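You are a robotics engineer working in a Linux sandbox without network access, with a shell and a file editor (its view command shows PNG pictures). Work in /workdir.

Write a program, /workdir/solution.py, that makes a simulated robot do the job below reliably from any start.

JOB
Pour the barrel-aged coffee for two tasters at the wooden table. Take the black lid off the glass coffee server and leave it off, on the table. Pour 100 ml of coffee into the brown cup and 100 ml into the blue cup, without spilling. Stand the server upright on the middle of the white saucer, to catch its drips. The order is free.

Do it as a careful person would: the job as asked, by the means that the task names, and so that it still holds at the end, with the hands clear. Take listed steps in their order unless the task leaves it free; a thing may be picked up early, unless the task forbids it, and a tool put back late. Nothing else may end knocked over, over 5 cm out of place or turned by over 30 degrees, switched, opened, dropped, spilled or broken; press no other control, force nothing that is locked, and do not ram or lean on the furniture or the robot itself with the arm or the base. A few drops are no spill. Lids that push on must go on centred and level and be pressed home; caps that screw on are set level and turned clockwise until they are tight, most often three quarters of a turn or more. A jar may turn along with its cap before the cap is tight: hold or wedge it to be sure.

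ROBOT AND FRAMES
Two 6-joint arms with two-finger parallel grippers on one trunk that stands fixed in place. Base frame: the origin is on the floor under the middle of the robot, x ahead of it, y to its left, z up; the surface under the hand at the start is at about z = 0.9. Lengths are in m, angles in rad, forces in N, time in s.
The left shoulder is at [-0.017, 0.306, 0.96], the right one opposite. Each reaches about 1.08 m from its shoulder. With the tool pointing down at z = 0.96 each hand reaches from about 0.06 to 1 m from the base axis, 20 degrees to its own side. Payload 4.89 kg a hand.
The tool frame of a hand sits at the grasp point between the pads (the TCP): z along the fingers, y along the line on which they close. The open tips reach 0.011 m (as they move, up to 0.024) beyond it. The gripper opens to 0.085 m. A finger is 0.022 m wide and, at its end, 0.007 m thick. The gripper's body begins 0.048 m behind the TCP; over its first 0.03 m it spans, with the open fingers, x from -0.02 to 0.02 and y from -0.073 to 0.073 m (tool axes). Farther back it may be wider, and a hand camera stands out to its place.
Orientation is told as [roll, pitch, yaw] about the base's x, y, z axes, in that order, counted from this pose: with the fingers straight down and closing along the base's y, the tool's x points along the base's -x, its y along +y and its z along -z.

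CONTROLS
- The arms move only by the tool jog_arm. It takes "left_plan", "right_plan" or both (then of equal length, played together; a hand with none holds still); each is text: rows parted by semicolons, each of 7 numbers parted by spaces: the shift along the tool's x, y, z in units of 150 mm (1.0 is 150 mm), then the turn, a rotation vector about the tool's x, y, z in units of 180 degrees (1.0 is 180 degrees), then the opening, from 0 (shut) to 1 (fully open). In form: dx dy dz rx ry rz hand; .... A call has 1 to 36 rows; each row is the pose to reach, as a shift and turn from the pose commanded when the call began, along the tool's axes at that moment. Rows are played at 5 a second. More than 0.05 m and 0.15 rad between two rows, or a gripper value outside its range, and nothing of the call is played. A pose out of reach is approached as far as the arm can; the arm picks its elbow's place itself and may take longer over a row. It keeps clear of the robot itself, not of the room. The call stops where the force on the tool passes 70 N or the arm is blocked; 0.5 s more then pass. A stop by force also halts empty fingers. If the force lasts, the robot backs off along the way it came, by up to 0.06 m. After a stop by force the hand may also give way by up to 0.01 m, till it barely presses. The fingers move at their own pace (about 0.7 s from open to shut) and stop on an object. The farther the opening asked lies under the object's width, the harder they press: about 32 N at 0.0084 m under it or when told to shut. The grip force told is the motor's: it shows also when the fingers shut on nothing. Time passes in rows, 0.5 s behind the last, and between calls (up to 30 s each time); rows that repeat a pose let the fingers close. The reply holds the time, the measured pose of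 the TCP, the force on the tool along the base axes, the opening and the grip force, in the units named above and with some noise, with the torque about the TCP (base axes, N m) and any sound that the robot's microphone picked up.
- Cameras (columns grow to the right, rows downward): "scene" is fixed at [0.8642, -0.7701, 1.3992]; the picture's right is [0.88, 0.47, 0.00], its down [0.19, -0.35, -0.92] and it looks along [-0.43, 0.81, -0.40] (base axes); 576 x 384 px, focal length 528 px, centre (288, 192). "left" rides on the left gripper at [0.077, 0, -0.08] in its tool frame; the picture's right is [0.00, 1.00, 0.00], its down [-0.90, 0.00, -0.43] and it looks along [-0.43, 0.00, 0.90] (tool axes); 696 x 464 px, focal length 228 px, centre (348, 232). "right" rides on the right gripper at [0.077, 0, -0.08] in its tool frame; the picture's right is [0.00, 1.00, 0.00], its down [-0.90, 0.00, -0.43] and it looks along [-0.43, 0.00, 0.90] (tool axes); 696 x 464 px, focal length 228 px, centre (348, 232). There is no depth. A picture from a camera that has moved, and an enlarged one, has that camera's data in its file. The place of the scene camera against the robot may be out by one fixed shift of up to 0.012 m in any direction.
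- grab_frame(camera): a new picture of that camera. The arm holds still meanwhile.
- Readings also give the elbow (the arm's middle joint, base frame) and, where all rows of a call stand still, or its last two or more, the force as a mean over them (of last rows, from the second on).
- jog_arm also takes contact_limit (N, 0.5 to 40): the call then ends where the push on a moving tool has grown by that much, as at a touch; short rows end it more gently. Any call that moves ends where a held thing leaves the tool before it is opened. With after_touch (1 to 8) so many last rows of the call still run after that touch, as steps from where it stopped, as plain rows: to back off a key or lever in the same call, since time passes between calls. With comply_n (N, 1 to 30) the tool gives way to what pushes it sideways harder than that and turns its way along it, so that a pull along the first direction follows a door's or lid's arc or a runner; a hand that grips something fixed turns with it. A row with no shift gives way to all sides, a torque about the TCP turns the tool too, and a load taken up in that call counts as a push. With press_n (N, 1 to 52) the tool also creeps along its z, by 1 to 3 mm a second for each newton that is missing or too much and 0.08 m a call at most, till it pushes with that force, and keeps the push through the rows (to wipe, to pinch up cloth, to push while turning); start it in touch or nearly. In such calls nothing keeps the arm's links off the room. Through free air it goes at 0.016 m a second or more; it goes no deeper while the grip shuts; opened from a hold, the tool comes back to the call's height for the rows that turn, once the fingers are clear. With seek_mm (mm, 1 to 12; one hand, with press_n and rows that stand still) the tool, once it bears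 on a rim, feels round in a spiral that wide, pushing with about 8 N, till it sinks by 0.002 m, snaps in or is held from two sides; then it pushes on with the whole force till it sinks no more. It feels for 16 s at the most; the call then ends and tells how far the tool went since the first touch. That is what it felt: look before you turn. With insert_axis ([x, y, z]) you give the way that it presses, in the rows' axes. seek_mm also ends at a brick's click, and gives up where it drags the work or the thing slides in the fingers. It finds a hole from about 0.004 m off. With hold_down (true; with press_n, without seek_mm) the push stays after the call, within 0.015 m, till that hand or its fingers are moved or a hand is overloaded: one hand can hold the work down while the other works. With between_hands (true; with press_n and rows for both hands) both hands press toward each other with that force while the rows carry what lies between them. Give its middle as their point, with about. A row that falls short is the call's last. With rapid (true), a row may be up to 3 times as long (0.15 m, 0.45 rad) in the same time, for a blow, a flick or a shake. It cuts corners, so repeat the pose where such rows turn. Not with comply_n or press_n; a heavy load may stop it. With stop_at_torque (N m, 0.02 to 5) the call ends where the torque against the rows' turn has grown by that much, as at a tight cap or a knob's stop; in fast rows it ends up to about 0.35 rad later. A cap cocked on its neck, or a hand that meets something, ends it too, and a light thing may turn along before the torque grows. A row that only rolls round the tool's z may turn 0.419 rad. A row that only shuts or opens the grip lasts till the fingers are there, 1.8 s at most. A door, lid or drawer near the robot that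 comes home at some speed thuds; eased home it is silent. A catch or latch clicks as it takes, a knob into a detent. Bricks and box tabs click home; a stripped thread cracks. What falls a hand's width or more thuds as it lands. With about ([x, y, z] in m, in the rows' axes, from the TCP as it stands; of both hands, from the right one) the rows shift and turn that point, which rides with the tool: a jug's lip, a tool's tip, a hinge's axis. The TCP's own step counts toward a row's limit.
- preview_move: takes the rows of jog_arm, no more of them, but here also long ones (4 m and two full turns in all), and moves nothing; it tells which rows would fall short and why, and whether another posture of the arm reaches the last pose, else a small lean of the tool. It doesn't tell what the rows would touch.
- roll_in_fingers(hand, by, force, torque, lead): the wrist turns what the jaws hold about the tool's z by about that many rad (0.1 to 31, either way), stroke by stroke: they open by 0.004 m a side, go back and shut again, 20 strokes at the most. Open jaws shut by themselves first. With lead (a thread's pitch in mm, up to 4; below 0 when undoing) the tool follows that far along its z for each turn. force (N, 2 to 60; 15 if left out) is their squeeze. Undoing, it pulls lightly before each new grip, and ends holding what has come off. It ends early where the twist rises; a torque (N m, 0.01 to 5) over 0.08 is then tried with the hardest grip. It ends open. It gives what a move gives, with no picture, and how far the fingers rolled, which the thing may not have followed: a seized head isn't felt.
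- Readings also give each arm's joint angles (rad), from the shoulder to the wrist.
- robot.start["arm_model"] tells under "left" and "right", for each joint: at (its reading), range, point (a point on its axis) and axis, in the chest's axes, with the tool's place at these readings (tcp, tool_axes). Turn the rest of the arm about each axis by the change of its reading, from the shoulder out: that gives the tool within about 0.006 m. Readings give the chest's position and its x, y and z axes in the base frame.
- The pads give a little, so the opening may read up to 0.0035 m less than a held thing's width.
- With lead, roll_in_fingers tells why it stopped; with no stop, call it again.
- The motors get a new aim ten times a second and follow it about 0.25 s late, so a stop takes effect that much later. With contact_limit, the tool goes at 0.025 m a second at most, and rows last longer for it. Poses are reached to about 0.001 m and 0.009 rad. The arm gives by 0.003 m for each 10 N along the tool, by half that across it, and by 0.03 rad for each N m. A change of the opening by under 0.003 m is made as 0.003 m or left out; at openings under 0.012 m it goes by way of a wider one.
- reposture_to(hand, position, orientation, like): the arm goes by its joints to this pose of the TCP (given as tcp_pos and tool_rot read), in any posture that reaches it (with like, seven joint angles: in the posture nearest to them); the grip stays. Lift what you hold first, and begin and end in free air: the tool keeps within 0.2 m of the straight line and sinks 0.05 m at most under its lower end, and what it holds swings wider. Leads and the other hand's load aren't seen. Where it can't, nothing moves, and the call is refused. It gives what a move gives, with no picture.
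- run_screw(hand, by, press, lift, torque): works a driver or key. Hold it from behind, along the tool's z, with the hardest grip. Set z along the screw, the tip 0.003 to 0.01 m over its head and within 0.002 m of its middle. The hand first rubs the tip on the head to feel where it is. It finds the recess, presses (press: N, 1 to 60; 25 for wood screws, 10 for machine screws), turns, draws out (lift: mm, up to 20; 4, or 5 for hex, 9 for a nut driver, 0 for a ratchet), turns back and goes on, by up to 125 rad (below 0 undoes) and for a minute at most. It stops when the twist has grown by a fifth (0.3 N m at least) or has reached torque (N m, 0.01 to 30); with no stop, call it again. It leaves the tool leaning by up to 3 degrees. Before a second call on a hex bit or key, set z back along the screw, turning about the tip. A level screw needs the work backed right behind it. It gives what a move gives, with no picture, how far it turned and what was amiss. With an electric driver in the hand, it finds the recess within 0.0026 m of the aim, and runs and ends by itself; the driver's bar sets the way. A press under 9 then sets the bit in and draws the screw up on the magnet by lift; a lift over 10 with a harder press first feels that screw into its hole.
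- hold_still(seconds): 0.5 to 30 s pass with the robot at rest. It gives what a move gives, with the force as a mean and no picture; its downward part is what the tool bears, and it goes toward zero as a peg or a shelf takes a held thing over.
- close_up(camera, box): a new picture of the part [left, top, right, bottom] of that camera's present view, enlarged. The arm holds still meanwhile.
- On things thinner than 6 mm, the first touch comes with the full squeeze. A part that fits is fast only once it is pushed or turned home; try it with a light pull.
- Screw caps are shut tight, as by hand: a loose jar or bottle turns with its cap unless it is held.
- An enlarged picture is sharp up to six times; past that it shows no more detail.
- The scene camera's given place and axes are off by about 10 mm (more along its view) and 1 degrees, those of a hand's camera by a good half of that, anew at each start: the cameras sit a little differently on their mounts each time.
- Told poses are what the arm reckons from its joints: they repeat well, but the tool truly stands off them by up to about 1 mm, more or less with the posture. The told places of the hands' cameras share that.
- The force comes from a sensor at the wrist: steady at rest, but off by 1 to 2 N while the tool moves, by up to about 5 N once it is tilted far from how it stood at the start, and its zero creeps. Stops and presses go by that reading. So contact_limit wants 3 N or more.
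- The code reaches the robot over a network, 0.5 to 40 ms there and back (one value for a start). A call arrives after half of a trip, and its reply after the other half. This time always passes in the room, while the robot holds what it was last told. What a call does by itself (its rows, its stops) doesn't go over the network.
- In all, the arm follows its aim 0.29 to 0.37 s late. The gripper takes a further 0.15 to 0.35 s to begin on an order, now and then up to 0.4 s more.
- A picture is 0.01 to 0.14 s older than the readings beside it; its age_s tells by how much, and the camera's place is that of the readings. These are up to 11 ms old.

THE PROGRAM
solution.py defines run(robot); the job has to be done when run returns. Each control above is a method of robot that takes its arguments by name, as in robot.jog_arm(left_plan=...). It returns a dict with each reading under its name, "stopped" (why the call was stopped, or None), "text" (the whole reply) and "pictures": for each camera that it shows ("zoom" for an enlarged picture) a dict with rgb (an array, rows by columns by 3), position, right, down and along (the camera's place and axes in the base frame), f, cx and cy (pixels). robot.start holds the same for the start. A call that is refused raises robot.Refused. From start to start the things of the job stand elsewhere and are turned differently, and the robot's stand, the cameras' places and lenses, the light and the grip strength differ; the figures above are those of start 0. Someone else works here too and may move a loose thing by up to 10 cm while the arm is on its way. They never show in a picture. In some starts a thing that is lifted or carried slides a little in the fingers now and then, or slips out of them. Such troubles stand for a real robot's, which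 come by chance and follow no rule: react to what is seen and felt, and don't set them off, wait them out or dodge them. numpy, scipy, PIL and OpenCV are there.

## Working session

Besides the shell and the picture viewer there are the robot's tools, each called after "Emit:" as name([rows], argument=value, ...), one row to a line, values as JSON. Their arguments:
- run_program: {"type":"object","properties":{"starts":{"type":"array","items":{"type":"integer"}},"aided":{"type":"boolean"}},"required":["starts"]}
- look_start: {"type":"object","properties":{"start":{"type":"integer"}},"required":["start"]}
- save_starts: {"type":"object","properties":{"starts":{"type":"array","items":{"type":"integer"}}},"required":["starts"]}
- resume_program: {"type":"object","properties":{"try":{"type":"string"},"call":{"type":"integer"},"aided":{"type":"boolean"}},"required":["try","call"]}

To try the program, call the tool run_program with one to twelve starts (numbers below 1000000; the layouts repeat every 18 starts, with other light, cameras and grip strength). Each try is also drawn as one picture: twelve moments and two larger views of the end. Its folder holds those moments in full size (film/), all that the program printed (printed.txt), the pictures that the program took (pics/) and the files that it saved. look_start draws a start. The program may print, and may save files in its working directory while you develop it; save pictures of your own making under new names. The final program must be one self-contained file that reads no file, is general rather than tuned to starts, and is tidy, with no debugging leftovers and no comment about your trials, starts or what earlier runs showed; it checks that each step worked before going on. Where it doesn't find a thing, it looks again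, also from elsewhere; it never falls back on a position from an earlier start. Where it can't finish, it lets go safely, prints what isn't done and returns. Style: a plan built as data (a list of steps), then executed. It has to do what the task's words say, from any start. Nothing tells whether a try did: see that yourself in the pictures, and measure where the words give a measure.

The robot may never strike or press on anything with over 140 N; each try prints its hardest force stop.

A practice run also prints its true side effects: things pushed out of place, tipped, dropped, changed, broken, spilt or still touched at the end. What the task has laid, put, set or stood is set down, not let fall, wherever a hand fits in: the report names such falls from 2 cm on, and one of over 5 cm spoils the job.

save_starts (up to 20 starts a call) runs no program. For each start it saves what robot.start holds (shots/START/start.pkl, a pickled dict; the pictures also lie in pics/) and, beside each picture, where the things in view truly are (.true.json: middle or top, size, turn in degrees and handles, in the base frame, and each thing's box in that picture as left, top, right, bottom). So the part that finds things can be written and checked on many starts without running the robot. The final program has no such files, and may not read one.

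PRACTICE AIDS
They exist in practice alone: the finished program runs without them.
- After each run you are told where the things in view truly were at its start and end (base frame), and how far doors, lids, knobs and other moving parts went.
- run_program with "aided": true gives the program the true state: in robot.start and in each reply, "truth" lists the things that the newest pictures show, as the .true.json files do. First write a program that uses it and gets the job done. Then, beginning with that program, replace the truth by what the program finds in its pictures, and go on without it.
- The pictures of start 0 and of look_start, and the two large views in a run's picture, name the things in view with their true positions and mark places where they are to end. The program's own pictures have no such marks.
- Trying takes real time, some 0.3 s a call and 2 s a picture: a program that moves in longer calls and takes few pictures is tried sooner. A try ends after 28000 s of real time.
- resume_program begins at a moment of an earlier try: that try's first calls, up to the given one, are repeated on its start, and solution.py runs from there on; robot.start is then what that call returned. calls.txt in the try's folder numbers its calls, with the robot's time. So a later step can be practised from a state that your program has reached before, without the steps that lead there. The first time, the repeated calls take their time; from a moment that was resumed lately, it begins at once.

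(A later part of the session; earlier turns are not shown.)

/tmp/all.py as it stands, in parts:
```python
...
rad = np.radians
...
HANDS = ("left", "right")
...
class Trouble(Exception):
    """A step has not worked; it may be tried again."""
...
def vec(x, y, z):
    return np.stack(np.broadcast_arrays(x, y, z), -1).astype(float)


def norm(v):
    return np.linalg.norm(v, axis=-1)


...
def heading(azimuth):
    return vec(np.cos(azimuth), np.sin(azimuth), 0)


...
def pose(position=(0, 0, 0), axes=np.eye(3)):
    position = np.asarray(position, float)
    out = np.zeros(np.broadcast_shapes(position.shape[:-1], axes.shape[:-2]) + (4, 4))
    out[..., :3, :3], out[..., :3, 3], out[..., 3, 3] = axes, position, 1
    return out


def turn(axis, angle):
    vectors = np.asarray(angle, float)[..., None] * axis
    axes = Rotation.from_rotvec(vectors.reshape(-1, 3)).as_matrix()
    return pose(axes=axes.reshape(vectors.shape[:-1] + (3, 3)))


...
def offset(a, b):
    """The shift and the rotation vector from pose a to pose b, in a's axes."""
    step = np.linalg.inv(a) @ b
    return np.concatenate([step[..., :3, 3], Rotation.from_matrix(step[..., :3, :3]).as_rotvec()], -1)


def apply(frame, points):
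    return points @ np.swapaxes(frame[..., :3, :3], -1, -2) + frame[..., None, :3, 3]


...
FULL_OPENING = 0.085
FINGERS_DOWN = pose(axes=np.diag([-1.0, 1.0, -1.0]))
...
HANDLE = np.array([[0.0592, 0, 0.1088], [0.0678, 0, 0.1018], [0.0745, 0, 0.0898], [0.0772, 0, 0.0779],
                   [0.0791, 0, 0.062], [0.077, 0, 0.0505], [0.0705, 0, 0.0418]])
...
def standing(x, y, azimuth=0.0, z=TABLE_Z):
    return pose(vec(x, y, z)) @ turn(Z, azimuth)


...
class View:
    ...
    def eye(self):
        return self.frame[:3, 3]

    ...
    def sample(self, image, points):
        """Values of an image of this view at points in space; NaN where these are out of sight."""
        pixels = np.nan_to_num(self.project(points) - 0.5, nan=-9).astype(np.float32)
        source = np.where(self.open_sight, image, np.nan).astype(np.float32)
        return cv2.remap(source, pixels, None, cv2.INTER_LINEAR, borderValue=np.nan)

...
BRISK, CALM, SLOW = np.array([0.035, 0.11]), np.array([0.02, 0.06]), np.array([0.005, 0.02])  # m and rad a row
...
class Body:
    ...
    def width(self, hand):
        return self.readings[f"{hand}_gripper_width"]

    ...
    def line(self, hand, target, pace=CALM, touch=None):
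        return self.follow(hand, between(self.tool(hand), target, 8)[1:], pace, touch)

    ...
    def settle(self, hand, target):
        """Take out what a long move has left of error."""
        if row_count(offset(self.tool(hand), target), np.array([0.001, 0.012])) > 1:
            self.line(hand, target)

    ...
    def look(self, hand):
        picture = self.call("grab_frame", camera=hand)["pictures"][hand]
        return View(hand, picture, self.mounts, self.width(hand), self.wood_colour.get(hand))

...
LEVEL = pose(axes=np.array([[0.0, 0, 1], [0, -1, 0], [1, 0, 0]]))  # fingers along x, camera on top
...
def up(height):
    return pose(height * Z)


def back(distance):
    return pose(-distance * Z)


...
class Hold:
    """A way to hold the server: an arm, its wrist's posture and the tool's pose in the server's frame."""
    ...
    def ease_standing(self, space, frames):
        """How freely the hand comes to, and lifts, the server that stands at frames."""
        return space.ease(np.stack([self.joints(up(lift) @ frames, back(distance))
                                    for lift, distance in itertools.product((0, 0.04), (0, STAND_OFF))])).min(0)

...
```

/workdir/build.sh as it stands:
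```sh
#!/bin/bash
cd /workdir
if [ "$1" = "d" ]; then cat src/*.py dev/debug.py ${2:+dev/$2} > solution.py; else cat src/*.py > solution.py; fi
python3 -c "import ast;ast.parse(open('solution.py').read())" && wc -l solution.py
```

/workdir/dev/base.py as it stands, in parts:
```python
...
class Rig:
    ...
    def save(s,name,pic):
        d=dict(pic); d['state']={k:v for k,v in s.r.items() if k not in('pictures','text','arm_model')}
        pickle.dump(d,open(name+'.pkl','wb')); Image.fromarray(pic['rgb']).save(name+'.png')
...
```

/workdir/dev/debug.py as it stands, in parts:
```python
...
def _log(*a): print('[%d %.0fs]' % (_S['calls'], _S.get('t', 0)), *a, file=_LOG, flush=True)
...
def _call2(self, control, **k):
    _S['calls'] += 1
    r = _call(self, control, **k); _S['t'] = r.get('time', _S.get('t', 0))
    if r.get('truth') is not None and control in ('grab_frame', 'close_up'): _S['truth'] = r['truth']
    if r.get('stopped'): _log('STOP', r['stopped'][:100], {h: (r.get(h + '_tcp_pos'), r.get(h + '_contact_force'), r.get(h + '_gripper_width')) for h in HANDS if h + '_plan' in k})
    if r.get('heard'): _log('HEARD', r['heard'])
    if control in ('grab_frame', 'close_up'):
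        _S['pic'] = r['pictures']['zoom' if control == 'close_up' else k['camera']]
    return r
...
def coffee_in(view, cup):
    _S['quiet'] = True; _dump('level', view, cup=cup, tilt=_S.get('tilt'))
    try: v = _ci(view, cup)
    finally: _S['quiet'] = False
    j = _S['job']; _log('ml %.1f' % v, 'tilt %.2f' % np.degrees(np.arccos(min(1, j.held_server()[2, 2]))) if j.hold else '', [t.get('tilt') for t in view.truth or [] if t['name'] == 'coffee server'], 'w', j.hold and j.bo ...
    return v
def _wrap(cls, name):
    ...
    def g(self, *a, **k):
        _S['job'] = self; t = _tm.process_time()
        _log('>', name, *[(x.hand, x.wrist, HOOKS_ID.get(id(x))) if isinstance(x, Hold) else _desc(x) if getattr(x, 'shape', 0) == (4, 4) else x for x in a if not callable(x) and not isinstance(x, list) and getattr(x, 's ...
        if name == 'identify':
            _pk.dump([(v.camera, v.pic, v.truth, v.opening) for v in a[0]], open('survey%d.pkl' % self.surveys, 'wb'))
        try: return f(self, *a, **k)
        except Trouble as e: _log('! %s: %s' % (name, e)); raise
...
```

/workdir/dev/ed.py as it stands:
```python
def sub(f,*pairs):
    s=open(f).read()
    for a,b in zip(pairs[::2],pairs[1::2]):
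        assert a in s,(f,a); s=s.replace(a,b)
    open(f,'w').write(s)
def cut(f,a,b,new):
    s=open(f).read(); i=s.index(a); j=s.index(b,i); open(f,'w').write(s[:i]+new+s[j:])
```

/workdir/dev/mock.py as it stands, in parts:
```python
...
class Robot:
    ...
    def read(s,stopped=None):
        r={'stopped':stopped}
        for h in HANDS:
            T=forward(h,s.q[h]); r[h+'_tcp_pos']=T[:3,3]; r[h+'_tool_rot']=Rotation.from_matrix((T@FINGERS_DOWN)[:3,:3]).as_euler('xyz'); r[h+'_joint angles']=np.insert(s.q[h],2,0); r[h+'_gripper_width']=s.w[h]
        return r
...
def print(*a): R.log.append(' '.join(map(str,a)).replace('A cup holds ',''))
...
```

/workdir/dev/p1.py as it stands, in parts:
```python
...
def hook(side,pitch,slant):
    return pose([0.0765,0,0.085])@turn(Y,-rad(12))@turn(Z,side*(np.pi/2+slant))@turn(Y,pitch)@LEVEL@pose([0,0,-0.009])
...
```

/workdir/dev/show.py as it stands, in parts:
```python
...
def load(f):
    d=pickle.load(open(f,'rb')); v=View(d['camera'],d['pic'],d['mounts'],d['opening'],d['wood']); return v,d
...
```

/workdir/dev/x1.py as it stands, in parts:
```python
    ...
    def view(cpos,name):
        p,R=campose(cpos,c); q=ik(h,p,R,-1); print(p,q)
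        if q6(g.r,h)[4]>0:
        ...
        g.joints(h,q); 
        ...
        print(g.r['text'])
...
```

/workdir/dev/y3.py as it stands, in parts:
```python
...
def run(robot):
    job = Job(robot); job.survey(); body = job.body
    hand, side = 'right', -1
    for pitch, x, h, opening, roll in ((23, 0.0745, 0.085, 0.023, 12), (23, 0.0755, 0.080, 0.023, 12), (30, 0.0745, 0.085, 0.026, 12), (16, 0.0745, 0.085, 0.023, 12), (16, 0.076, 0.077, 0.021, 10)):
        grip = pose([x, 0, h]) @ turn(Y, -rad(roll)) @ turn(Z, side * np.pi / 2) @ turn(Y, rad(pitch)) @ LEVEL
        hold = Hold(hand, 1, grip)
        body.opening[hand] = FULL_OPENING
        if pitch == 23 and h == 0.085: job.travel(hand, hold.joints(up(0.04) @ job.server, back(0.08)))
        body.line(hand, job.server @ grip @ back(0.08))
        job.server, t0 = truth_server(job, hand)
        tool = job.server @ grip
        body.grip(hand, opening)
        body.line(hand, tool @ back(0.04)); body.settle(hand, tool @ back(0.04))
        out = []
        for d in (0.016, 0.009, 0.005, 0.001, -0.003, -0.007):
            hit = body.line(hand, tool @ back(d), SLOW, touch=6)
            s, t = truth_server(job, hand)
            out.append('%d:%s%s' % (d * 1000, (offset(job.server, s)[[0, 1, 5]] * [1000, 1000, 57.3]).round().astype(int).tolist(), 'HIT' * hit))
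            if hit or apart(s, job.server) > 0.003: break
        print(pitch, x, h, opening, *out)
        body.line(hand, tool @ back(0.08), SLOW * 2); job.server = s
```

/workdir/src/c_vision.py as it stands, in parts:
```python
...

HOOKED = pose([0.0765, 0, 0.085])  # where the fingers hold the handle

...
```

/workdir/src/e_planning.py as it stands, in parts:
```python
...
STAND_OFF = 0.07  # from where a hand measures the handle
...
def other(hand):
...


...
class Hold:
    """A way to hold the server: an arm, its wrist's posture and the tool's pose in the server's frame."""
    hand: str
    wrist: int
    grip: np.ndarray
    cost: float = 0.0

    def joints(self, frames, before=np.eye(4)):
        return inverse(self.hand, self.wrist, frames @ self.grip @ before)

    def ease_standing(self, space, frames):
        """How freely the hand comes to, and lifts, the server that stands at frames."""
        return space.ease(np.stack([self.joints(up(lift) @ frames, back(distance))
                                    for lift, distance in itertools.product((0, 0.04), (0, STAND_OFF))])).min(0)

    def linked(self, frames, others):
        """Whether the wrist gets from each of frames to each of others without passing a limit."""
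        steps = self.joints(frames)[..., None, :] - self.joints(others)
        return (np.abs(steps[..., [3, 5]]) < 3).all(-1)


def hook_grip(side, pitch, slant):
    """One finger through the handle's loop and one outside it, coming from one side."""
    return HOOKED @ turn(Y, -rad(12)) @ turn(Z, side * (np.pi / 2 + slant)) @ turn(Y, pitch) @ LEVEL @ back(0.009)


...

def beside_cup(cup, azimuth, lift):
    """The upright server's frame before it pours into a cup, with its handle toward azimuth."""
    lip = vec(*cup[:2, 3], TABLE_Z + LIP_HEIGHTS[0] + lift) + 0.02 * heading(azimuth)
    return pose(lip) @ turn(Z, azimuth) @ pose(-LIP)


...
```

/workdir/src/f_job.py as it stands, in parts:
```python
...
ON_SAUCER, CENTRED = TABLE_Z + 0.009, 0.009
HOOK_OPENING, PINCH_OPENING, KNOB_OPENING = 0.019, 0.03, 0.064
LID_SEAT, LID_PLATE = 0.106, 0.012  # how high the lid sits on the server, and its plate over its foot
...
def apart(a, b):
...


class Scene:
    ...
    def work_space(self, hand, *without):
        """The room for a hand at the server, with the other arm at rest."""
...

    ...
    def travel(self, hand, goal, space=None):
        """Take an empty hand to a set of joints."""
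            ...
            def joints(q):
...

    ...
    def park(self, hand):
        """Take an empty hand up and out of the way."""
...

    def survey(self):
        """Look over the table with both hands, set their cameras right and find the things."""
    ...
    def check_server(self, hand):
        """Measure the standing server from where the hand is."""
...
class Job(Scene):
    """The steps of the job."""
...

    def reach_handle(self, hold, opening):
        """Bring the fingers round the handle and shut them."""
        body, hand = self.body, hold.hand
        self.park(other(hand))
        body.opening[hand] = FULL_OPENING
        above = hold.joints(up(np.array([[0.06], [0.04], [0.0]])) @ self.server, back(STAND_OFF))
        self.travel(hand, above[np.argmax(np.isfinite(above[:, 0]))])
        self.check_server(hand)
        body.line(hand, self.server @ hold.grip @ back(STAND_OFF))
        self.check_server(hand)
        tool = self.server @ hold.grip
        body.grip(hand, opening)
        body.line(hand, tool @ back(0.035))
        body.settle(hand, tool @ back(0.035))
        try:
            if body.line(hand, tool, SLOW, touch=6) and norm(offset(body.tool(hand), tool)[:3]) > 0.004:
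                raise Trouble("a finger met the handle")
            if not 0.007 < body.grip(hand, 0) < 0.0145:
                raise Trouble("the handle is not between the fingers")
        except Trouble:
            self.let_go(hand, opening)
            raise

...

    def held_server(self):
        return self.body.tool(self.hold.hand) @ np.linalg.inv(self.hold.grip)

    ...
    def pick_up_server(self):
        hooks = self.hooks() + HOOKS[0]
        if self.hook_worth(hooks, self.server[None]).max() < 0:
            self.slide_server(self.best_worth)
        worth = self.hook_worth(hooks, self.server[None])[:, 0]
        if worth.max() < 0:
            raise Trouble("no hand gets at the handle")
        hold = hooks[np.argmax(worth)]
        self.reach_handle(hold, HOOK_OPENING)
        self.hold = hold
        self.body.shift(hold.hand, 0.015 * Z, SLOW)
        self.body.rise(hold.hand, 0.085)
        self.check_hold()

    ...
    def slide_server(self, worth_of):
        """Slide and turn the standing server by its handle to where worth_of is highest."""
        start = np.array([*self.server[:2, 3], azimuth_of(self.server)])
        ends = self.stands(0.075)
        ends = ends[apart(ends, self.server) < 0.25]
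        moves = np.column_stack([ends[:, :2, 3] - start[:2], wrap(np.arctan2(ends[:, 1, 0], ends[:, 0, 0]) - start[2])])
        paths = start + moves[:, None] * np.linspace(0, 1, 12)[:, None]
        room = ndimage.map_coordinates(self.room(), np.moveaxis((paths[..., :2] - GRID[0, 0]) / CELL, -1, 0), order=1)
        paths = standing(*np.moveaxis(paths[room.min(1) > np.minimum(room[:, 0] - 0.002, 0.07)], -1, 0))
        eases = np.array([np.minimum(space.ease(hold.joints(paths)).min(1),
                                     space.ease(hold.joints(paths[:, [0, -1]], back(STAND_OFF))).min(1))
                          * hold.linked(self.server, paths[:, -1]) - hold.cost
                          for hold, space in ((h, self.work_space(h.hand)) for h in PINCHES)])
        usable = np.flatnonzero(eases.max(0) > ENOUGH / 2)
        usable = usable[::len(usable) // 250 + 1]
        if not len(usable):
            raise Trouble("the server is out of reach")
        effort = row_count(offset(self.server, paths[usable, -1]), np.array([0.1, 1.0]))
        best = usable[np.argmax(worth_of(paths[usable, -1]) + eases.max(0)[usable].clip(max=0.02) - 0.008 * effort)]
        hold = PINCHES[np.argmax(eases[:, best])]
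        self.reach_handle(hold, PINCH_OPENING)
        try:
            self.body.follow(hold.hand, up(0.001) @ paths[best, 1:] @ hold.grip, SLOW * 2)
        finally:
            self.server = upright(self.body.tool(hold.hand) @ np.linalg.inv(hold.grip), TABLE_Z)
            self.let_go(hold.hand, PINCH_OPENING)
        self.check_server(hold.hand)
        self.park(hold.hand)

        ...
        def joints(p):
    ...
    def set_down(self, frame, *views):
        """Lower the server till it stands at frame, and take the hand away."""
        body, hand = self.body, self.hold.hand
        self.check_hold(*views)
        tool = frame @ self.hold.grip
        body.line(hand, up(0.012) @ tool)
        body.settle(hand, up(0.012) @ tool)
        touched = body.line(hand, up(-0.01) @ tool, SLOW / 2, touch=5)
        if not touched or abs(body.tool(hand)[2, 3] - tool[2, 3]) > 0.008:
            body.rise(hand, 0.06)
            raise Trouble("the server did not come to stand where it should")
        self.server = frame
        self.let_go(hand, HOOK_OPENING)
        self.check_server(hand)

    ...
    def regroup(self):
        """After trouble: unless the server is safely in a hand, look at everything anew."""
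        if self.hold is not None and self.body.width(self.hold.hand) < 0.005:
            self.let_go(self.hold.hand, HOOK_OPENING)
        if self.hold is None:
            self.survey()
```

```bash
cd /workdir && python3 - <<'EOF'
exec(open('dev/ed.py').read())
sub('dev/y3.py',"        body.opening[hand] = FULL_OPENING\n","        body.opening[hand] = FULL_OPENING\n        if hold.ease_standing(job.work_space(hand), job.server[None])[0] < 0: print('skip', pitch); continue\n")
EOF
./build.sh d y3.py; cut -c1-220 runs/020_start7/log.txt | grep -v ' ml ' | sed -n '18,44p'
```

```text
1530 solution.py
[42 100s] grip left 0.019 -> 0.0192 [0.7764, 0.2493, 1.0068] [-1.3, -1.8, -1.0]
[45 107s] grip left 0 -> 0.0112 [0.8308, 0.2104, 0.987] [-1.3, -0.9, -1.3]
[48 111s] held left 1 0.7924 0.1462 0.9997 az 53.3 tilt 0.8 share 0.53 moved [ 1.5 -1.4  0.3] [ 0.9 -0.   2.2] T(0.7910 0.1461 1.0000 az 52 tilt 1)
[48 111s] > carry 0.8364 -0.1379 0.9910 az 60.0 tilt 0.0
[49 116s] > watch right cup 0.8004 -0.2003 0.9000 az 0.0 tilt 0.0
[51 120s] fit cup 1 0.8005 -0.2002 0.9000 az 0.0 tilt 0.0 share 0.85 moved [0.056 0.085 0.   ] [0. 0. 0.] T(1.0303 -0.0723 0.9000 az -64 tilt 0) T(0.8010 -0.2016 0.9000 az -140 tilt 0)
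[52 120s] held left 1 0.8340 -0.1374 0.9906 az 59.8 tilt 0.9 share 0.56 moved [-0.7  1.1  0.2] [ 0.6  0.3 -0.2] T(0.8330 -0.1376 0.9900 az 58 tilt 1)
[91 198s] > stand_aside
[91 198s] > carry 0.6600 -0.0900 0.9900 az 20.0 tilt 0.0
[93 207s] > set_down 0.6600 -0.0900 0.9000 az 20.0 tilt 0.0
[94 207s] held left 1 0.6591 -0.0893 0.9901 az 21.4 tilt 1.9 share 0.55 moved [-0.7  0.5 -0.8] [ 2.  -0.3  1.5] T(0.6583 -0.0875 0.9910 az 18 tilt 1)
[96 212s] STOP stopped in row 8 (left hand): the force on the tool changed by as much as was asked; the commanded p {'left': ([0.7293, -0.0552, 0.9865], [-1.6, -4.1, -3.2], 0.0108)}
[96 212s] > let_go left 0.019
[97 214s] grip left 0.019 -> 0.0192 [0.7289, -0.0548, 0.9873] [-1.4, -4.1, 0.5]
[99 219s] grip left 0.085 -> 0.0851 [0.7061, 0.0092, 1.0017] [-1.4, -4.2, 0.4]
[100 219s] stands left 1 0.6612 -0.0862 0.9000 az 19.2 tilt 0.0 share 0.66 moved [2.4 3.2 0. ] [ 0.   0.  -0.8] T(0.6604 -0.0869 0.9000 az 20 tilt 0)
[102 225s] > pick_up_server
[102 225s] > reach_handle ('right', 1, (-1, 16, 0)) 0.019
[104 234s] stands right 1 0.6611 -0.0868 0.9000 az 20.1 tilt 0.0 share 0.65 moved [-0.3 -0.6  0. ] [0.  0.  0.9] T(0.6604 -0.0869 0.9000 az 20 tilt 0)
[106 236s] stands right 1 0.6610 -0.0871 0.9000 az 20.6 tilt 0.0 share 0.77 moved [-0.1 -0.3  0. ] [0.  0.  0.4] T(0.6604 -0.0869 0.9000 az 20 tilt 0)
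[107 239s] grip right 0.019 -> 0.0188 [0.7028, 0.0095, 1.0063] [1.3, -1.1, -0.6]
[110 245s] grip right 0 -> 0.0112 [0.7294, -0.0529, 0.9866] [0.8, -0.8, -1.1]
[113 249s] held right 1 0.6619 -0.0852 1.0021 az 19.5 tilt 0.8 share 0.49 moved [0.7 1.8 2.4] [ 0.1  0.8 -1.3] T(0.6614 -0.0859 1.0000 az 20 tilt 1)
[113 249s] > carry 1.0160 0.0001 1.0160 az 100.0 tilt 0.0
[114 252s] ! carry: the right arm fell short of its aim
[114 252s] > carry 1.0160 0.0001 1.0160 az 100.0 tilt 0.0
[115 253s] ! carry: the right arm fell short of its aim
```

Emit:
run_program(starts=[0], aided=true)

```text
start 0: the program ran to its end; ended at 125 s after 68 calls; force stops 0; side effects: none; picture: runs/022_start0/film.png
truly, at the start (base frame, m): coffee server middle [0.525, -0.283, 0.96], turned 171.0 degrees; coffee cup middle [0.336, -0.238, 0.929], turned 143.0 degrees; coffee cup middle [0.36, 0.107, 0.929], turned -69.0 degrees; saucer middle [0.718, 0.096, 0.91], turned -116.0 degrees; server lid middle [0.514, -0.282, 1.017], turned 171.0 degrees; coffee bag middle [0.508, 0.242, 0.992], turned 71.0 degrees
truly, at the end (base frame, m): coffee server middle [0.512, -0.299, 0.96], turned 155.0 degrees; coffee cup middle [0.336, -0.238, 0.929], turned 143.0 degrees; coffee cup middle [0.36, 0.107, 0.929], turned -69.0 degrees; saucer middle [0.718, 0.096, 0.91], turned -116.0 degrees; server lid middle [0.502, -0.294, 1.017], turned 155.0 degrees; kitchen scale middle [0.84, -0.23, 0.909], turned 90.0 degrees; kitchen scale tare button middle [0.926, -0.175, 0.919], slid to -0.0 (shut 0.0, open 0.002); coffee bag middle [0.508, 0.242, 0.992], turned 71.0 degrees
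truly, parts that move: kitchen scale tare button slides from 0 (shut) to 2 (open) mm: -0 at the start, -0 to -0 on the way, -0 at the end
23 0.0745 0.085 0.023 16:[-1, -2, -2] 9:[-1, -4, -4]
23 0.0755 0.08 0.023 16:[-1, -1, -1] 9:[-2, -2, -2]
30 0.0745 0.085 0.026 16:[-1, -3, -2]HIT
16 0.0745 0.085 0.023 16:[0, -1, -2] 9:[-2, -3, -5]
16 0.076 0.077 0.021 16:[-1, -1, -1] 9:[-2, -3, -3]HIT
```

```bash
cd /workdir && ls runs/022_start0/pics | tr '\n' ' ' | cut -c1-900; python3 - <<'EOF'
from PIL import Image
import pickle,numpy as np,glob
fs=sorted(glob.glob('runs/022_start0/pics/*_right.png'))[6:]
ims=[Image.open(f).convert('RGB') for f in (fs[0],fs[2],fs[11] if len(fs)>11 else fs[-1])]
d=pickle.load(open('runs/020_start14/v134_server.pkl','rb')); ims.append(Image.fromarray(np.asarray(d['pic']['rgb']).astype(np.uint8)))
M=Image.new('RGB',(1500,1000))
for i,im in enumerate(ims):
    im=Image.fromarray((255*(np.asarray(im)/255)**0.7).astype(np.uint8))
    M.paste(im.crop((228,130,528,330) if i<3 else (198,110,438,270)).resize((750,500),Image.LANCZOS),(i%2*750,i//2*500))
M.save('dev/o.png')
EOF
```

```text
000_left.json 000_left.png 000_right.json 000_right.png 000_scene.json 000_scene.png 005_left.json 005_left.png 008_left.json 008_left.png 010_left.json 010_left.png 013_left.json 013_left.png 015_left.json 015_left.png 019_right.json 019_right.png 022_right.json 022_right.png 024_right.json 024_right.png 027_right.json 027_right.png 029_right.json 029_right.png 035_right.json 035_right.png 040_right.json 040_right.png 042_right.json 042_right.png 046_right.json 046_right.png 051_right.json 051_right.png 053_right.json 053_right.png 057_right.json 057_right.png 062_right.json 062_right.png 066_right.json 066_right.png 071_right.json 071_right.png 073_right.json 073_right.png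 077_right.json 077_right.png 082_right.json 082_right.png 084_right.json 084_right.png 
```

View /workdir/dev/o.png

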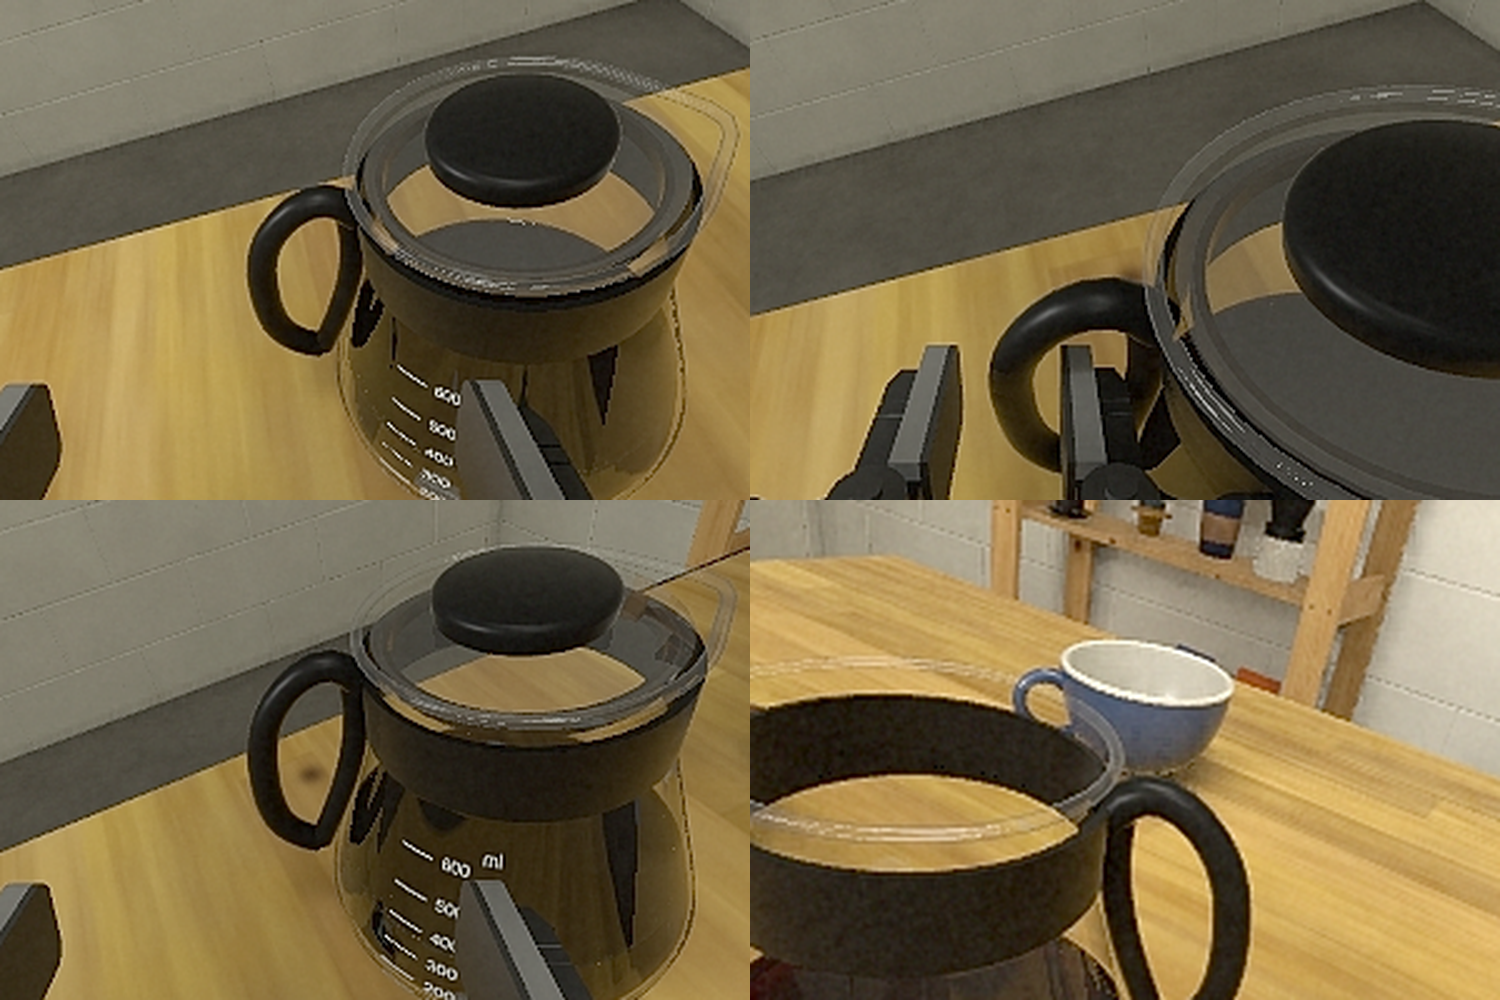

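```bash
cd /workdir && cat > dev/ring.py <<'EOF'
exec(open('dev/show.py').read().split("if __name__")[0])
ims=[]
for f in sys.argv[1:]:
    v,d=load(f); v.opening=None
    xs=np.arange(0.03,0.095,0.0001); zs=np.arange(0.125,0.025,-0.0001)
    P=apply(d['after'],vec(xs[None],0,zs[:,None]))
    im=np.stack([v.sample(v.rgb[...,c],P) for c in range(3)],-1); im=Image.fromarray((255*(np.nan_to_num(im)/255)**0.6).astype(np.uint8)); D=ImageDraw.Draw(im)
    for x in np.arange(0.04,0.095,0.01): D.line([(x-0.03)*1e4,0,(x-0.03)*1e4,1000],fill='cyan'); D.text(((x-0.03)*1e4+2,2),'%.0f'%(x*1000),fill='red')
    for z in np.arange(0.03,0.125,0.01): D.line([0,(0.125-z)*1e4,650,(0.125-z)*1e4],fill='cyan'); D.text((2,(0.125-z)*1e4),'%.0f'%(z*1000),fill='red')
    for x,_,z in HANDLE: D.ellipse([(x-0.03)*1e4-46,(0.125-z)*1e4-46,(x-0.03)*1e4+46,(0.125-z)*1e4+46],outline='magenta')
    ims.append(im); print(f,apply(np.linalg.inv(d['after']),v.eye[None]))
M=Image.new('RGB',(650*len(ims),1000))
for i,im in enumerate(ims): M.paste(im,(650*i,0))
M.resize((M.width*3//4,750)).save('dev/o.png')
EOF
python3 dev/ring.py runs/020_start14/v134_server.pkl runs/020_start7/v106_server.pkl runs/020_start7/v100_server.pkl
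```

```text
runs/020_start14/v134_server.pkl [[ 0.05 -0.15  0.19]]
runs/020_start7/v106_server.pkl [[0.05 0.14 0.21]]
runs/020_start7/v100_server.pkl [[0.06 0.14 0.18]]
```

View /workdir/dev/o.png

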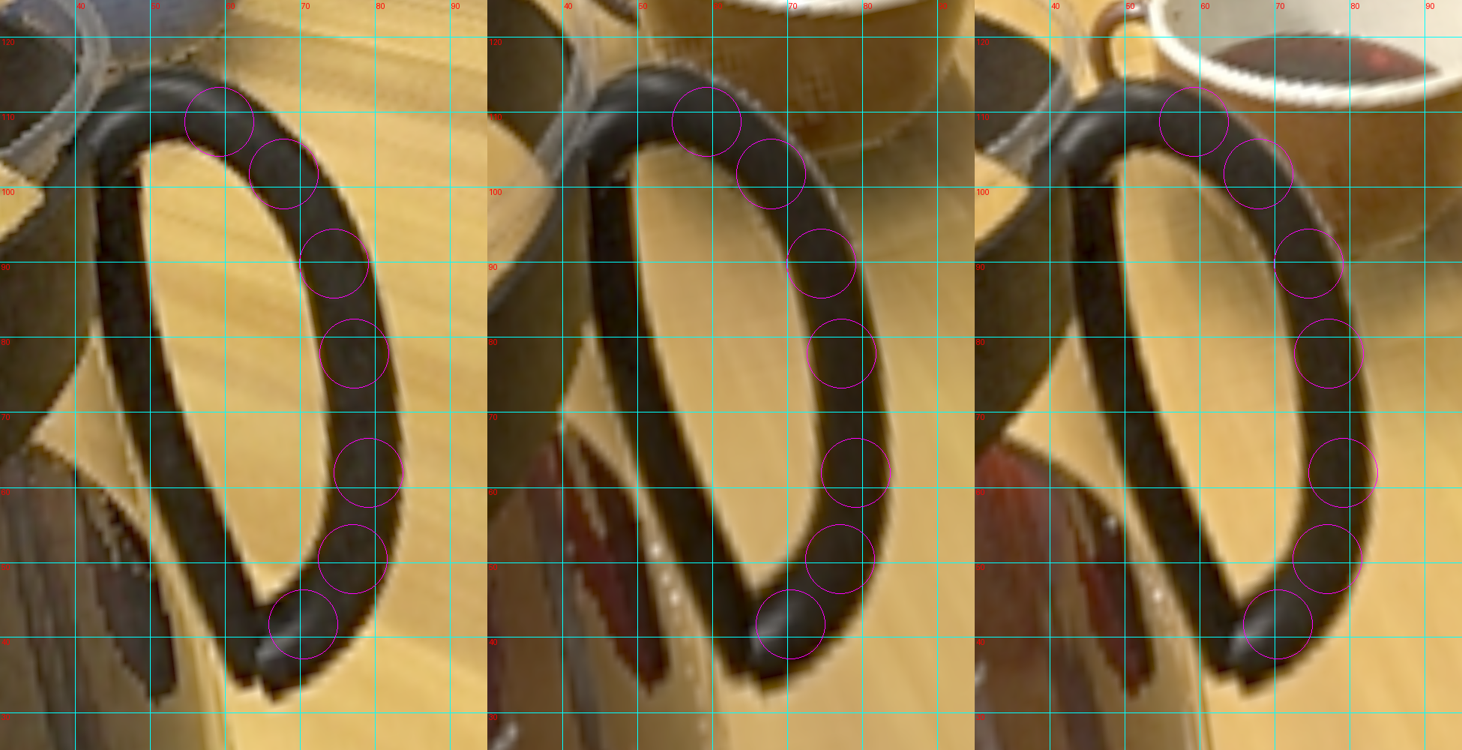

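```bash
cd /workdir && cat > dev/y3.py <<'EOF'

def truth_server(job, hand):
    v = job.body.look(hand); t = [t for t in v.truth if t['name'] == 'coffee server'][0]
    a = rad(t['yaw']); c = np.array(t['centre'][:2]) + 0.0113 * heading(a)[:2]
    return standing(*c, a + np.pi), t
def run(robot):
    job = Job(robot); job.survey(); body = job.body
    hand, side = 'right', -1; first = True
    for pitch, x, h, opening, roll, out_by in ((23, 0.0755, 0.085, 0.0145, 12, 0), (23, 0.0755, 0.085, 0.017, 12, 0.001), (23, 0.0765, 0.080, 0.0145, 11, 0), (23, 0.0765, 0.080, 0.017, 12, 0.0005), (16, 0.0765, 0.08, 0.0145, 9, 0), (30, 0.0765, 0.08, 0.0145, 12, 0)):
        grip = pose([x, 0, h]) @ turn(Y, -rad(roll)) @ turn(Z, side * np.pi / 2) @ turn(Y, rad(pitch)) @ LEVEL
        hold = Hold(hand, 1, grip)
        body.opening[hand] = FULL_OPENING
        if hold.ease_standing(job.work_space(hand), job.server[None])[0] < 0: print('skip', pitch); continue
        if first: job.travel(hand, hold.joints(up(0.04) @ job.server, back(0.08))); first = False
        body.line(hand, job.server @ grip @ back(0.08))
        job.server, t0 = truth_server(job, hand)
        tool = job.server @ grip
        body.grip(hand, 0.021)
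        body.line(hand, tool @ back(0.04)); body.settle(hand, tool @ back(0.04))
        body.line(hand, tool @ back(0.019), SLOW, touch=6)
        w = body.grip(hand, 0); w2 = body.grip(hand, opening)
        s, t = truth_server(job, hand)
        out = ['w %.4f %.4f' % (w, w2), (offset(job.server, s)[[0, 1, 5]] * [1000, 1000, 57.3]).round().astype(int).tolist(), t['tilt']]
        tool = pose(job.server[:3, 0] * out_by) @ tool; job.server = s
        for d in (0.013, 0.009, 0.005, 0.001, -0.003):
            hit = body.line(hand, tool @ back(d), SLOW, touch=6)
            s, t = truth_server(job, hand)
            out.append('%d:%s%s' % (d * 1000, (offset(job.server, s)[[0, 1, 5]] * [1000, 1000, 57.3]).round().astype(int).tolist(), 'HIT' * hit))
            if hit or apart(s, job.server) > 0.003: break
        print(pitch, x, h, opening, roll, *out)
        body.line(hand, tool @ back(0.08), SLOW * 2); job.server = s
EOF
./build.sh d y3.py
```

```text
1534 solution.py
```

Emit:
run_program(starts=[0], aided=true)

```text
start 0: the program ran to its end; ended at 187 s after 121 calls; force stops 0; side effects: none; picture: runs/023_start0/film.png
truly, at the start (base frame, m): coffee server middle [0.525, -0.283, 0.96], turned 171.0 degrees; coffee cup middle [0.336, -0.238, 0.929], turned 143.0 degrees; coffee cup middle [0.36, 0.107, 0.929], turned -69.0 degrees; saucer middle [0.718, 0.096, 0.91], turned -116.0 degrees; server lid middle [0.514, -0.282, 1.017], turned 171.0 degrees; coffee bag middle [0.508, 0.242, 0.992], turned 71.0 degrees
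truly, at the end (base frame, m): coffee server middle [0.51, -0.311, 0.96], turned 156.0 degrees; coffee cup middle [0.336, -0.238, 0.929], turned 143.0 degrees; coffee cup middle [0.36, 0.107, 0.929], turned -69.0 degrees; saucer middle [0.718, 0.096, 0.91], turned -116.0 degrees; server lid middle [0.5, -0.306, 1.017], turned 156.0 degrees; kitchen scale middle [0.84, -0.23, 0.909], turned 90.0 degrees; kitchen scale tare button middle [0.926, -0.175, 0.919], slid to -0.0 (shut 0.0, open 0.002); coffee bag middle [0.508, 0.242, 0.992], turned 71.0 degrees
truly, parts that move: kitchen scale tare button slides from 0 (shut) to 2 (open) mm: -0 at the start, -0 to -0 on the way, -0 at the end
23 0.0755 0.085 0.0145 12 w 0.0120 0.0140 [1, -1, 0] 0 13:[0, 0, 0] 9:[0, 0, 0] 5:[-2, -4, -2]
23 0.0755 0.085 0.017 12 w 0.0120 0.0172 [1, 0, 0] 0 13:[0, 0, 0] 9:[-1, -2, -2] 5:[-2, -5, -4]
23 0.0765 0.08 0.0145 11 w 0.0108 0.0144 [0, 0, 0] 0 13:[0, 0, 0] 9:[0, 0, 0] 5:[0, -2, -2] 1:[-1, -4, -3]
23 0.0765 0.08 0.017 12 w 0.0108 0.0172 [0, 0, 0] 0 13:[0, 0, 0] 9:[0, -1, 0] 5:[-1, -3, -1]
16 0.0765 0.08 0.0145 9 w 0.0108 0.0144 [0, 0, -1] 0 13:[0, 0, 0] 9:[0, 0, 0] 5:[0, 0, 0] 1:[0, -2, -1] -3:[-2, -5, -3]
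30 0.0765 0.08 0.0145 12 w 0.0108 0.0140 [0, 0, 0] 0 13:[0, 0, -1] 9:[0, -2, -1] 5:[0, -6, -1]HIT
```

```bash
cd /workdir && python3 - <<'EOF'
exec(open('dev/ed.py').read())
sub('src/c_vision.py',"HOOKED = pose([0.0765, 0, 0.085])","HOOKED = pose([0.0765, 0, 0.08])")
sub('src/e_planning.py','''    grip: np.ndarray
    cost: float = 0.0
''','''    grip: np.ndarray
    stages: tuple  # (opening, distance short of the grip): the fingers go in, and shut, stage by stage
    cost: float = 0.0
''')
cut('src/e_planning.py','def hook_grip(','def beside_cup','''def hook(hand, wrist, side, pitch, slant):
    """One finger through the handle's ring and one outside it. The thin tips centre the ring for the thicker rest."""
    depth = 0.004 + 0.012 * pitch
    grip = HOOKED @ turn(Y, -rad(10)) @ turn(Z, side * (np.pi / 2 + slant)) @ turn(Y, pitch) @ LEVEL @ back(depth)
    return Hold(hand, wrist, grip, ((0.021, 0.018 - depth), (0.0145, 0)), 0.03 * abs(pitch - rad(12)))


def pinch(hand, tilt, roll):
    """The handle's flanks between the fingers, from above: enough to slide the server, not to lift it."""
    grip = pose([0.074, 0, 0.096]) @ turn(Y, tilt) @ FINGERS_DOWN @ turn(Z, roll) @ back(0.014)
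    return Hold(hand, 1, grip, ((0.03, 0),), 0.012 * abs(tilt))


# The more a hook slants, the more the server tends to roll in it.
HOOKS = {slant: [hook(*way, rad(slant)) for way in itertools.product(HANDS, (1, -1), (1, -1), rad([0, 8, 16, 23, 30]))]
         for slant in (0, 12, 24, 36)}
PINCHES = [pinch(*way) for way in itertools.product(HANDS, rad([-25, -12, 0, 12, 25]), (0, np.pi))]


''')
cut('src/f_job.py','    def reach_handle(','    def held_server','''    def reach_handle(self, hold):
        """Bring the fingers round the handle and shut them."""
        body, hand = self.body, hold.hand
        self.park(other(hand))
        body.opening[hand] = FULL_OPENING
        above = hold.joints(up(np.array([[0.06], [0.04], [0.0]])) @ self.server, back(STAND_OFF))
        self.travel(hand, above[np.argmax(np.isfinite(above[:, 0]))])
        self.check_server(hand)
        body.line(hand, self.server @ hold.grip @ back(STAND_OFF))
        self.check_server(hand)
        tool = self.server @ hold.grip
        body.line(hand, tool @ back(0.045))
        body.settle(hand, tool @ back(0.045))
        try:
            for opening, distance in hold.stages:
                body.grip(hand, opening)
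                aim = tool @ back(distance)
                if body.line(hand, aim, SLOW, touch=6) and norm(offset(body.tool(hand), aim)[:3]) > 0.005:
                    raise Trouble("a finger met the handle")
                if not 0.007 < body.grip(hand, 0) < 0.0145:
                    raise Trouble("the handle is not between the fingers")
        except Trouble:
            self.let_go(hold)
            raise

    def let_go(self, hold):
        body, tool = self.body, self.body.tool(hold.hand)
        self.hold = None
        for (opening, _), (_, distance) in reversed(list(zip(hold.stages, ((0, STAND_OFF), *hold.stages)))):
            body.grip(hold.hand, opening)
            body.line(hold.hand, tool @ back(distance), SLOW * 2)
        body.grip(hold.hand, FULL_OPENING)

''')
sub('src/f_job.py','self.reach_handle(hold, HOOK_OPENING)','self.reach_handle(hold)','self.reach_handle(hold, PINCH_OPENING)','self.reach_handle(hold)',
'self.let_go(hold.hand, PINCH_OPENING)','self.let_go(hold)','self.let_go(hand, HOOK_OPENING)','self.let_go(self.hold)','self.let_go(self.hold.hand, HOOK_OPENING)','self.let_go(self.hold)',
'HOOK_OPENING, PINCH_OPENING, KNOB_OPENING = 0.019, 0.03, 0.064','KNOB_OPENING = 0.064')
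sub('dev/debug.py',"    if r.get('heard')","    if control == 'jog_arm' and ('short' in r['text'] or 'reach' in r['text']) and not r.get('stopped'): _log('TEXT', r['text'][:330].replace('\\n', ' | '), [(h, self.joints(h)) for h in HANDS if h + '_plan' in k])\n    if r.get('heard')",
"'w', j.hold and j.body.width(j.hold.hand))","'w', j.hold and j.body.width(j.hold.hand), 'off', [((np.array(t['centre']) - apply(j.held_server(), np.array([[0.0113, 0, 0.06]]))[0]) * 1000).round() for t in view.truth or [] if t['name'] == 'coffee server' and j.hold])",
"if not callable(x) and not isinstance(x, list)","if not callable(x) and not isinstance(x, (list, View))")
EOF
./build.sh d; cat > dev/L.sh <<'EOF'
#!/bin/bash
# L.sh run start [regex]: compact log
grep -E "${3:-.}" /workdir/runs/$1_start$2/log.txt | sed -e 's/stopped in row \([0-9]*\) ([a-z]* hand): the force on the tool changed by as much as was asked[^{]*/touch \1 /' -e 's/ 0\.9000//g' -e 's/ tilt 0\.0//' -e 's/  */ /g' | cut -c1-${W:-200}
EOF
chmod +x dev/L.sh
```

```text
1510 solution.py
```

Emit:
run_program(starts=[14,7,3], aided=true)

```text
start 14: the program ran to its end; ended at 361 s after 162 calls; force stops 0; side effects: none; picture: runs/024_start14/film.png
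truly, at the start (base frame, m): coffee server middle [0.87, 0.207, 0.96], turned 117.0 degrees; coffee cup middle [0.977, -0.024, 0.929], turned -43.0 degrees; coffee cup middle [0.754, 0.029, 0.929], turned -171.0 degrees; saucer middle [0.282, -0.075, 0.91], turned -90.0 degrees; kitchen scale tare button middle [0.474, 0.175, 0.919], slid to -0.0 (shut 0.0, open 0.002); kitchen scale middle [0.56, 0.23, 0.909], turned -90.0 degrees; teaspoon middle [0.57, -0.23, 0.907], turned -6.0 degrees
truly, at the end (base frame, m): coffee server middle [0.287, -0.084, 0.971], turned 110.0 degrees; coffee cup middle [0.977, -0.024, 0.929], turned -43.0 degrees; coffee cup middle [0.754, 0.029, 0.929], turned -171.0 degrees; saucer middle [0.282, -0.075, 0.91], turned -90.0 degrees; kitchen scale tare button middle [0.474, 0.175, 0.919], slid to -0.0 (shut 0.0, open 0.002); kitchen scale middle [0.56, 0.23, 0.909], turned -90.0 degrees
truly, parts that move: kitchen scale tare button slides from 0 (shut) to 2 (open) mm: -0 at the start, -0 to -0 on the way, -0 at the end
A cup holds 98 ml.
A cup holds 100 ml.
Done.

start 7: the program ran to its end; ended at 322 s after 143 calls; force stops 0; side effects: none; picture: runs/024_start7/film.png
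truly, at the start (base frame, m): coffee server middle [0.797, 0.154, 0.96], turned -128.0 degrees; coffee cup middle [1.036, -0.084, 0.929], turned 116.0 degrees; coffee cup middle [0.791, -0.21, 0.929], turned 40.0 degrees; saucer middle [0.385, -0.077, 0.91], turned -128.0 degrees; teaspoon middle [0.57, -0.33, 0.907], turned -6.0 degrees; kitchen scale tare button middle [0.474, 0.075, 0.919], slid to -0.0 (shut 0.0, open 0.002); kitchen scale middle [0.56, 0.13, 0.909], turned -90.0 degrees
truly, at the end (base frame, m): coffee server middle [0.65, -0.096, 0.96], turned 17.0 degrees; coffee cup middle [1.036, -0.084, 0.929], turned 116.0 degrees; coffee cup middle [0.791, -0.21, 0.929], turned 40.0 degrees; saucer middle [0.385, -0.077, 0.91], turned -128.0 degrees; teaspoon middle [0.57, -0.33, 0.907], turned -6.0 degrees
truly, parts that move: kitchen scale tare button slides from 0 (shut) to 2 (open) mm: -0 at the start, -0 to -0 on the way, -0 at the end
A cup holds 99 ml.
Could not pour 100 ml into the other cup: the right arm fell short of its aim.
Could not pour 100 ml into the other cup: the right arm fell short of its aim.
Could not pour 100 ml into the other cup: the right arm fell short of its aim.
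Could not pour 100 ml into the other cup: the right arm fell short of its aim.
Could not pour 100 ml into the other cup: the right arm fell short of its aim.
Not done: pour 100 ml into the other cup; stand the server on the middle of the saucer; take the hands clear.

start 3: the program ran to its end; ended at 394 s after 181 calls; force stops 3, the hardest at 284 N; side effects: server tipped; spilled 94 ml or g; cup blue was pushed out of place; saucer was pushed out of place; something was spilt; pressed on table with the arm or base; picture: runs/024_start3/film.png
truly, at the start (base frame, m): coffee server middle [0.634, 0.107, 0.96], turned -161.0 degrees; coffee cup middle [0.288, 0.05, 0.929], turned 121.0 degrees; coffee cup middle [0.345, 0.322, 0.929], turned 101.0 degrees; saucer middle [0.942, 0.055, 0.91], turned 58.0 degrees; coffee bag middle [0.508, 0.381, 0.992], turned 71.0 degrees; server lid middle [0.624, 0.103, 1.017], turned -161.0 degrees
truly, at the end (base frame, m): coffee server middle [1.037, 0.184, 0.955], turned 33.0 degrees; coffee cup middle [0.305, -0.027, 0.929], turned 171.0 degrees; coffee cup middle [0.345, 0.322, 0.929], turned 101.0 degrees; saucer middle [0.96, 0.065, 0.911], turned -90.0 degrees; kitchen scale tare button middle [0.926, -0.175, 0.919], slid to -0.0 (shut 0.0, open 0.002); kitchen scale middle [0.84, -0.23, 0.909], turned 90.0 degrees; teaspoon middle [0.83, 0.23, 0.907], turned 174.0 degrees; server lid middle [0.653, 0.262, 0.911], turned -161.0 degrees
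truly, parts that move: kitchen scale tare button slides from 0 (shut) to 2 (open) mm: -0 at the start, -0 to -0 on the way, -0 at the end
A cup holds 104 ml.
A cup holds 98 ml.
Could not take the hands clear: stopped in row 2 (left hand): the arm was blocked (arm near the robot's body); the commanded pose is now the measured one.
Could not take the hands clear: stopped in row 2 (left hand): the arm was blocked (arm near the robot's body); the commanded pose is now the measured one.
Could not take the hands clear: the left arm fell short of its aim.
Could not take the hands clear: the left arm fell short of its aim.
Could not take the hands clear: the left arm fell short of its aim.
Could not let go safely: stopped in row 1 (left hand): the arm was blocked (arm near the robot's body); the commanded pose is now the measured one.
Could not let go safely: stopped in row 2 (left hand): the arm was blocked (arm near the robot's body); the commanded pose is now the measured one.
Could not let go safely: stopped in row 1 (left hand): the force on the tool passed its limit at 139 N (the readings are from after the stop); the commanded pose is now the measured one.
Could not let go safely: stopped in row 2 (left hand): the force on the tool passed its limit at 284 N (the readings are from after the stop); the commanded pose is now the measured one.
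Could not let go safely: stopped in row 1 (left hand): the force on the tool passed its limit at 236 N (the readings are from after the stop); the commanded pose is now the measured one.
Not done: take the hands clear.
```

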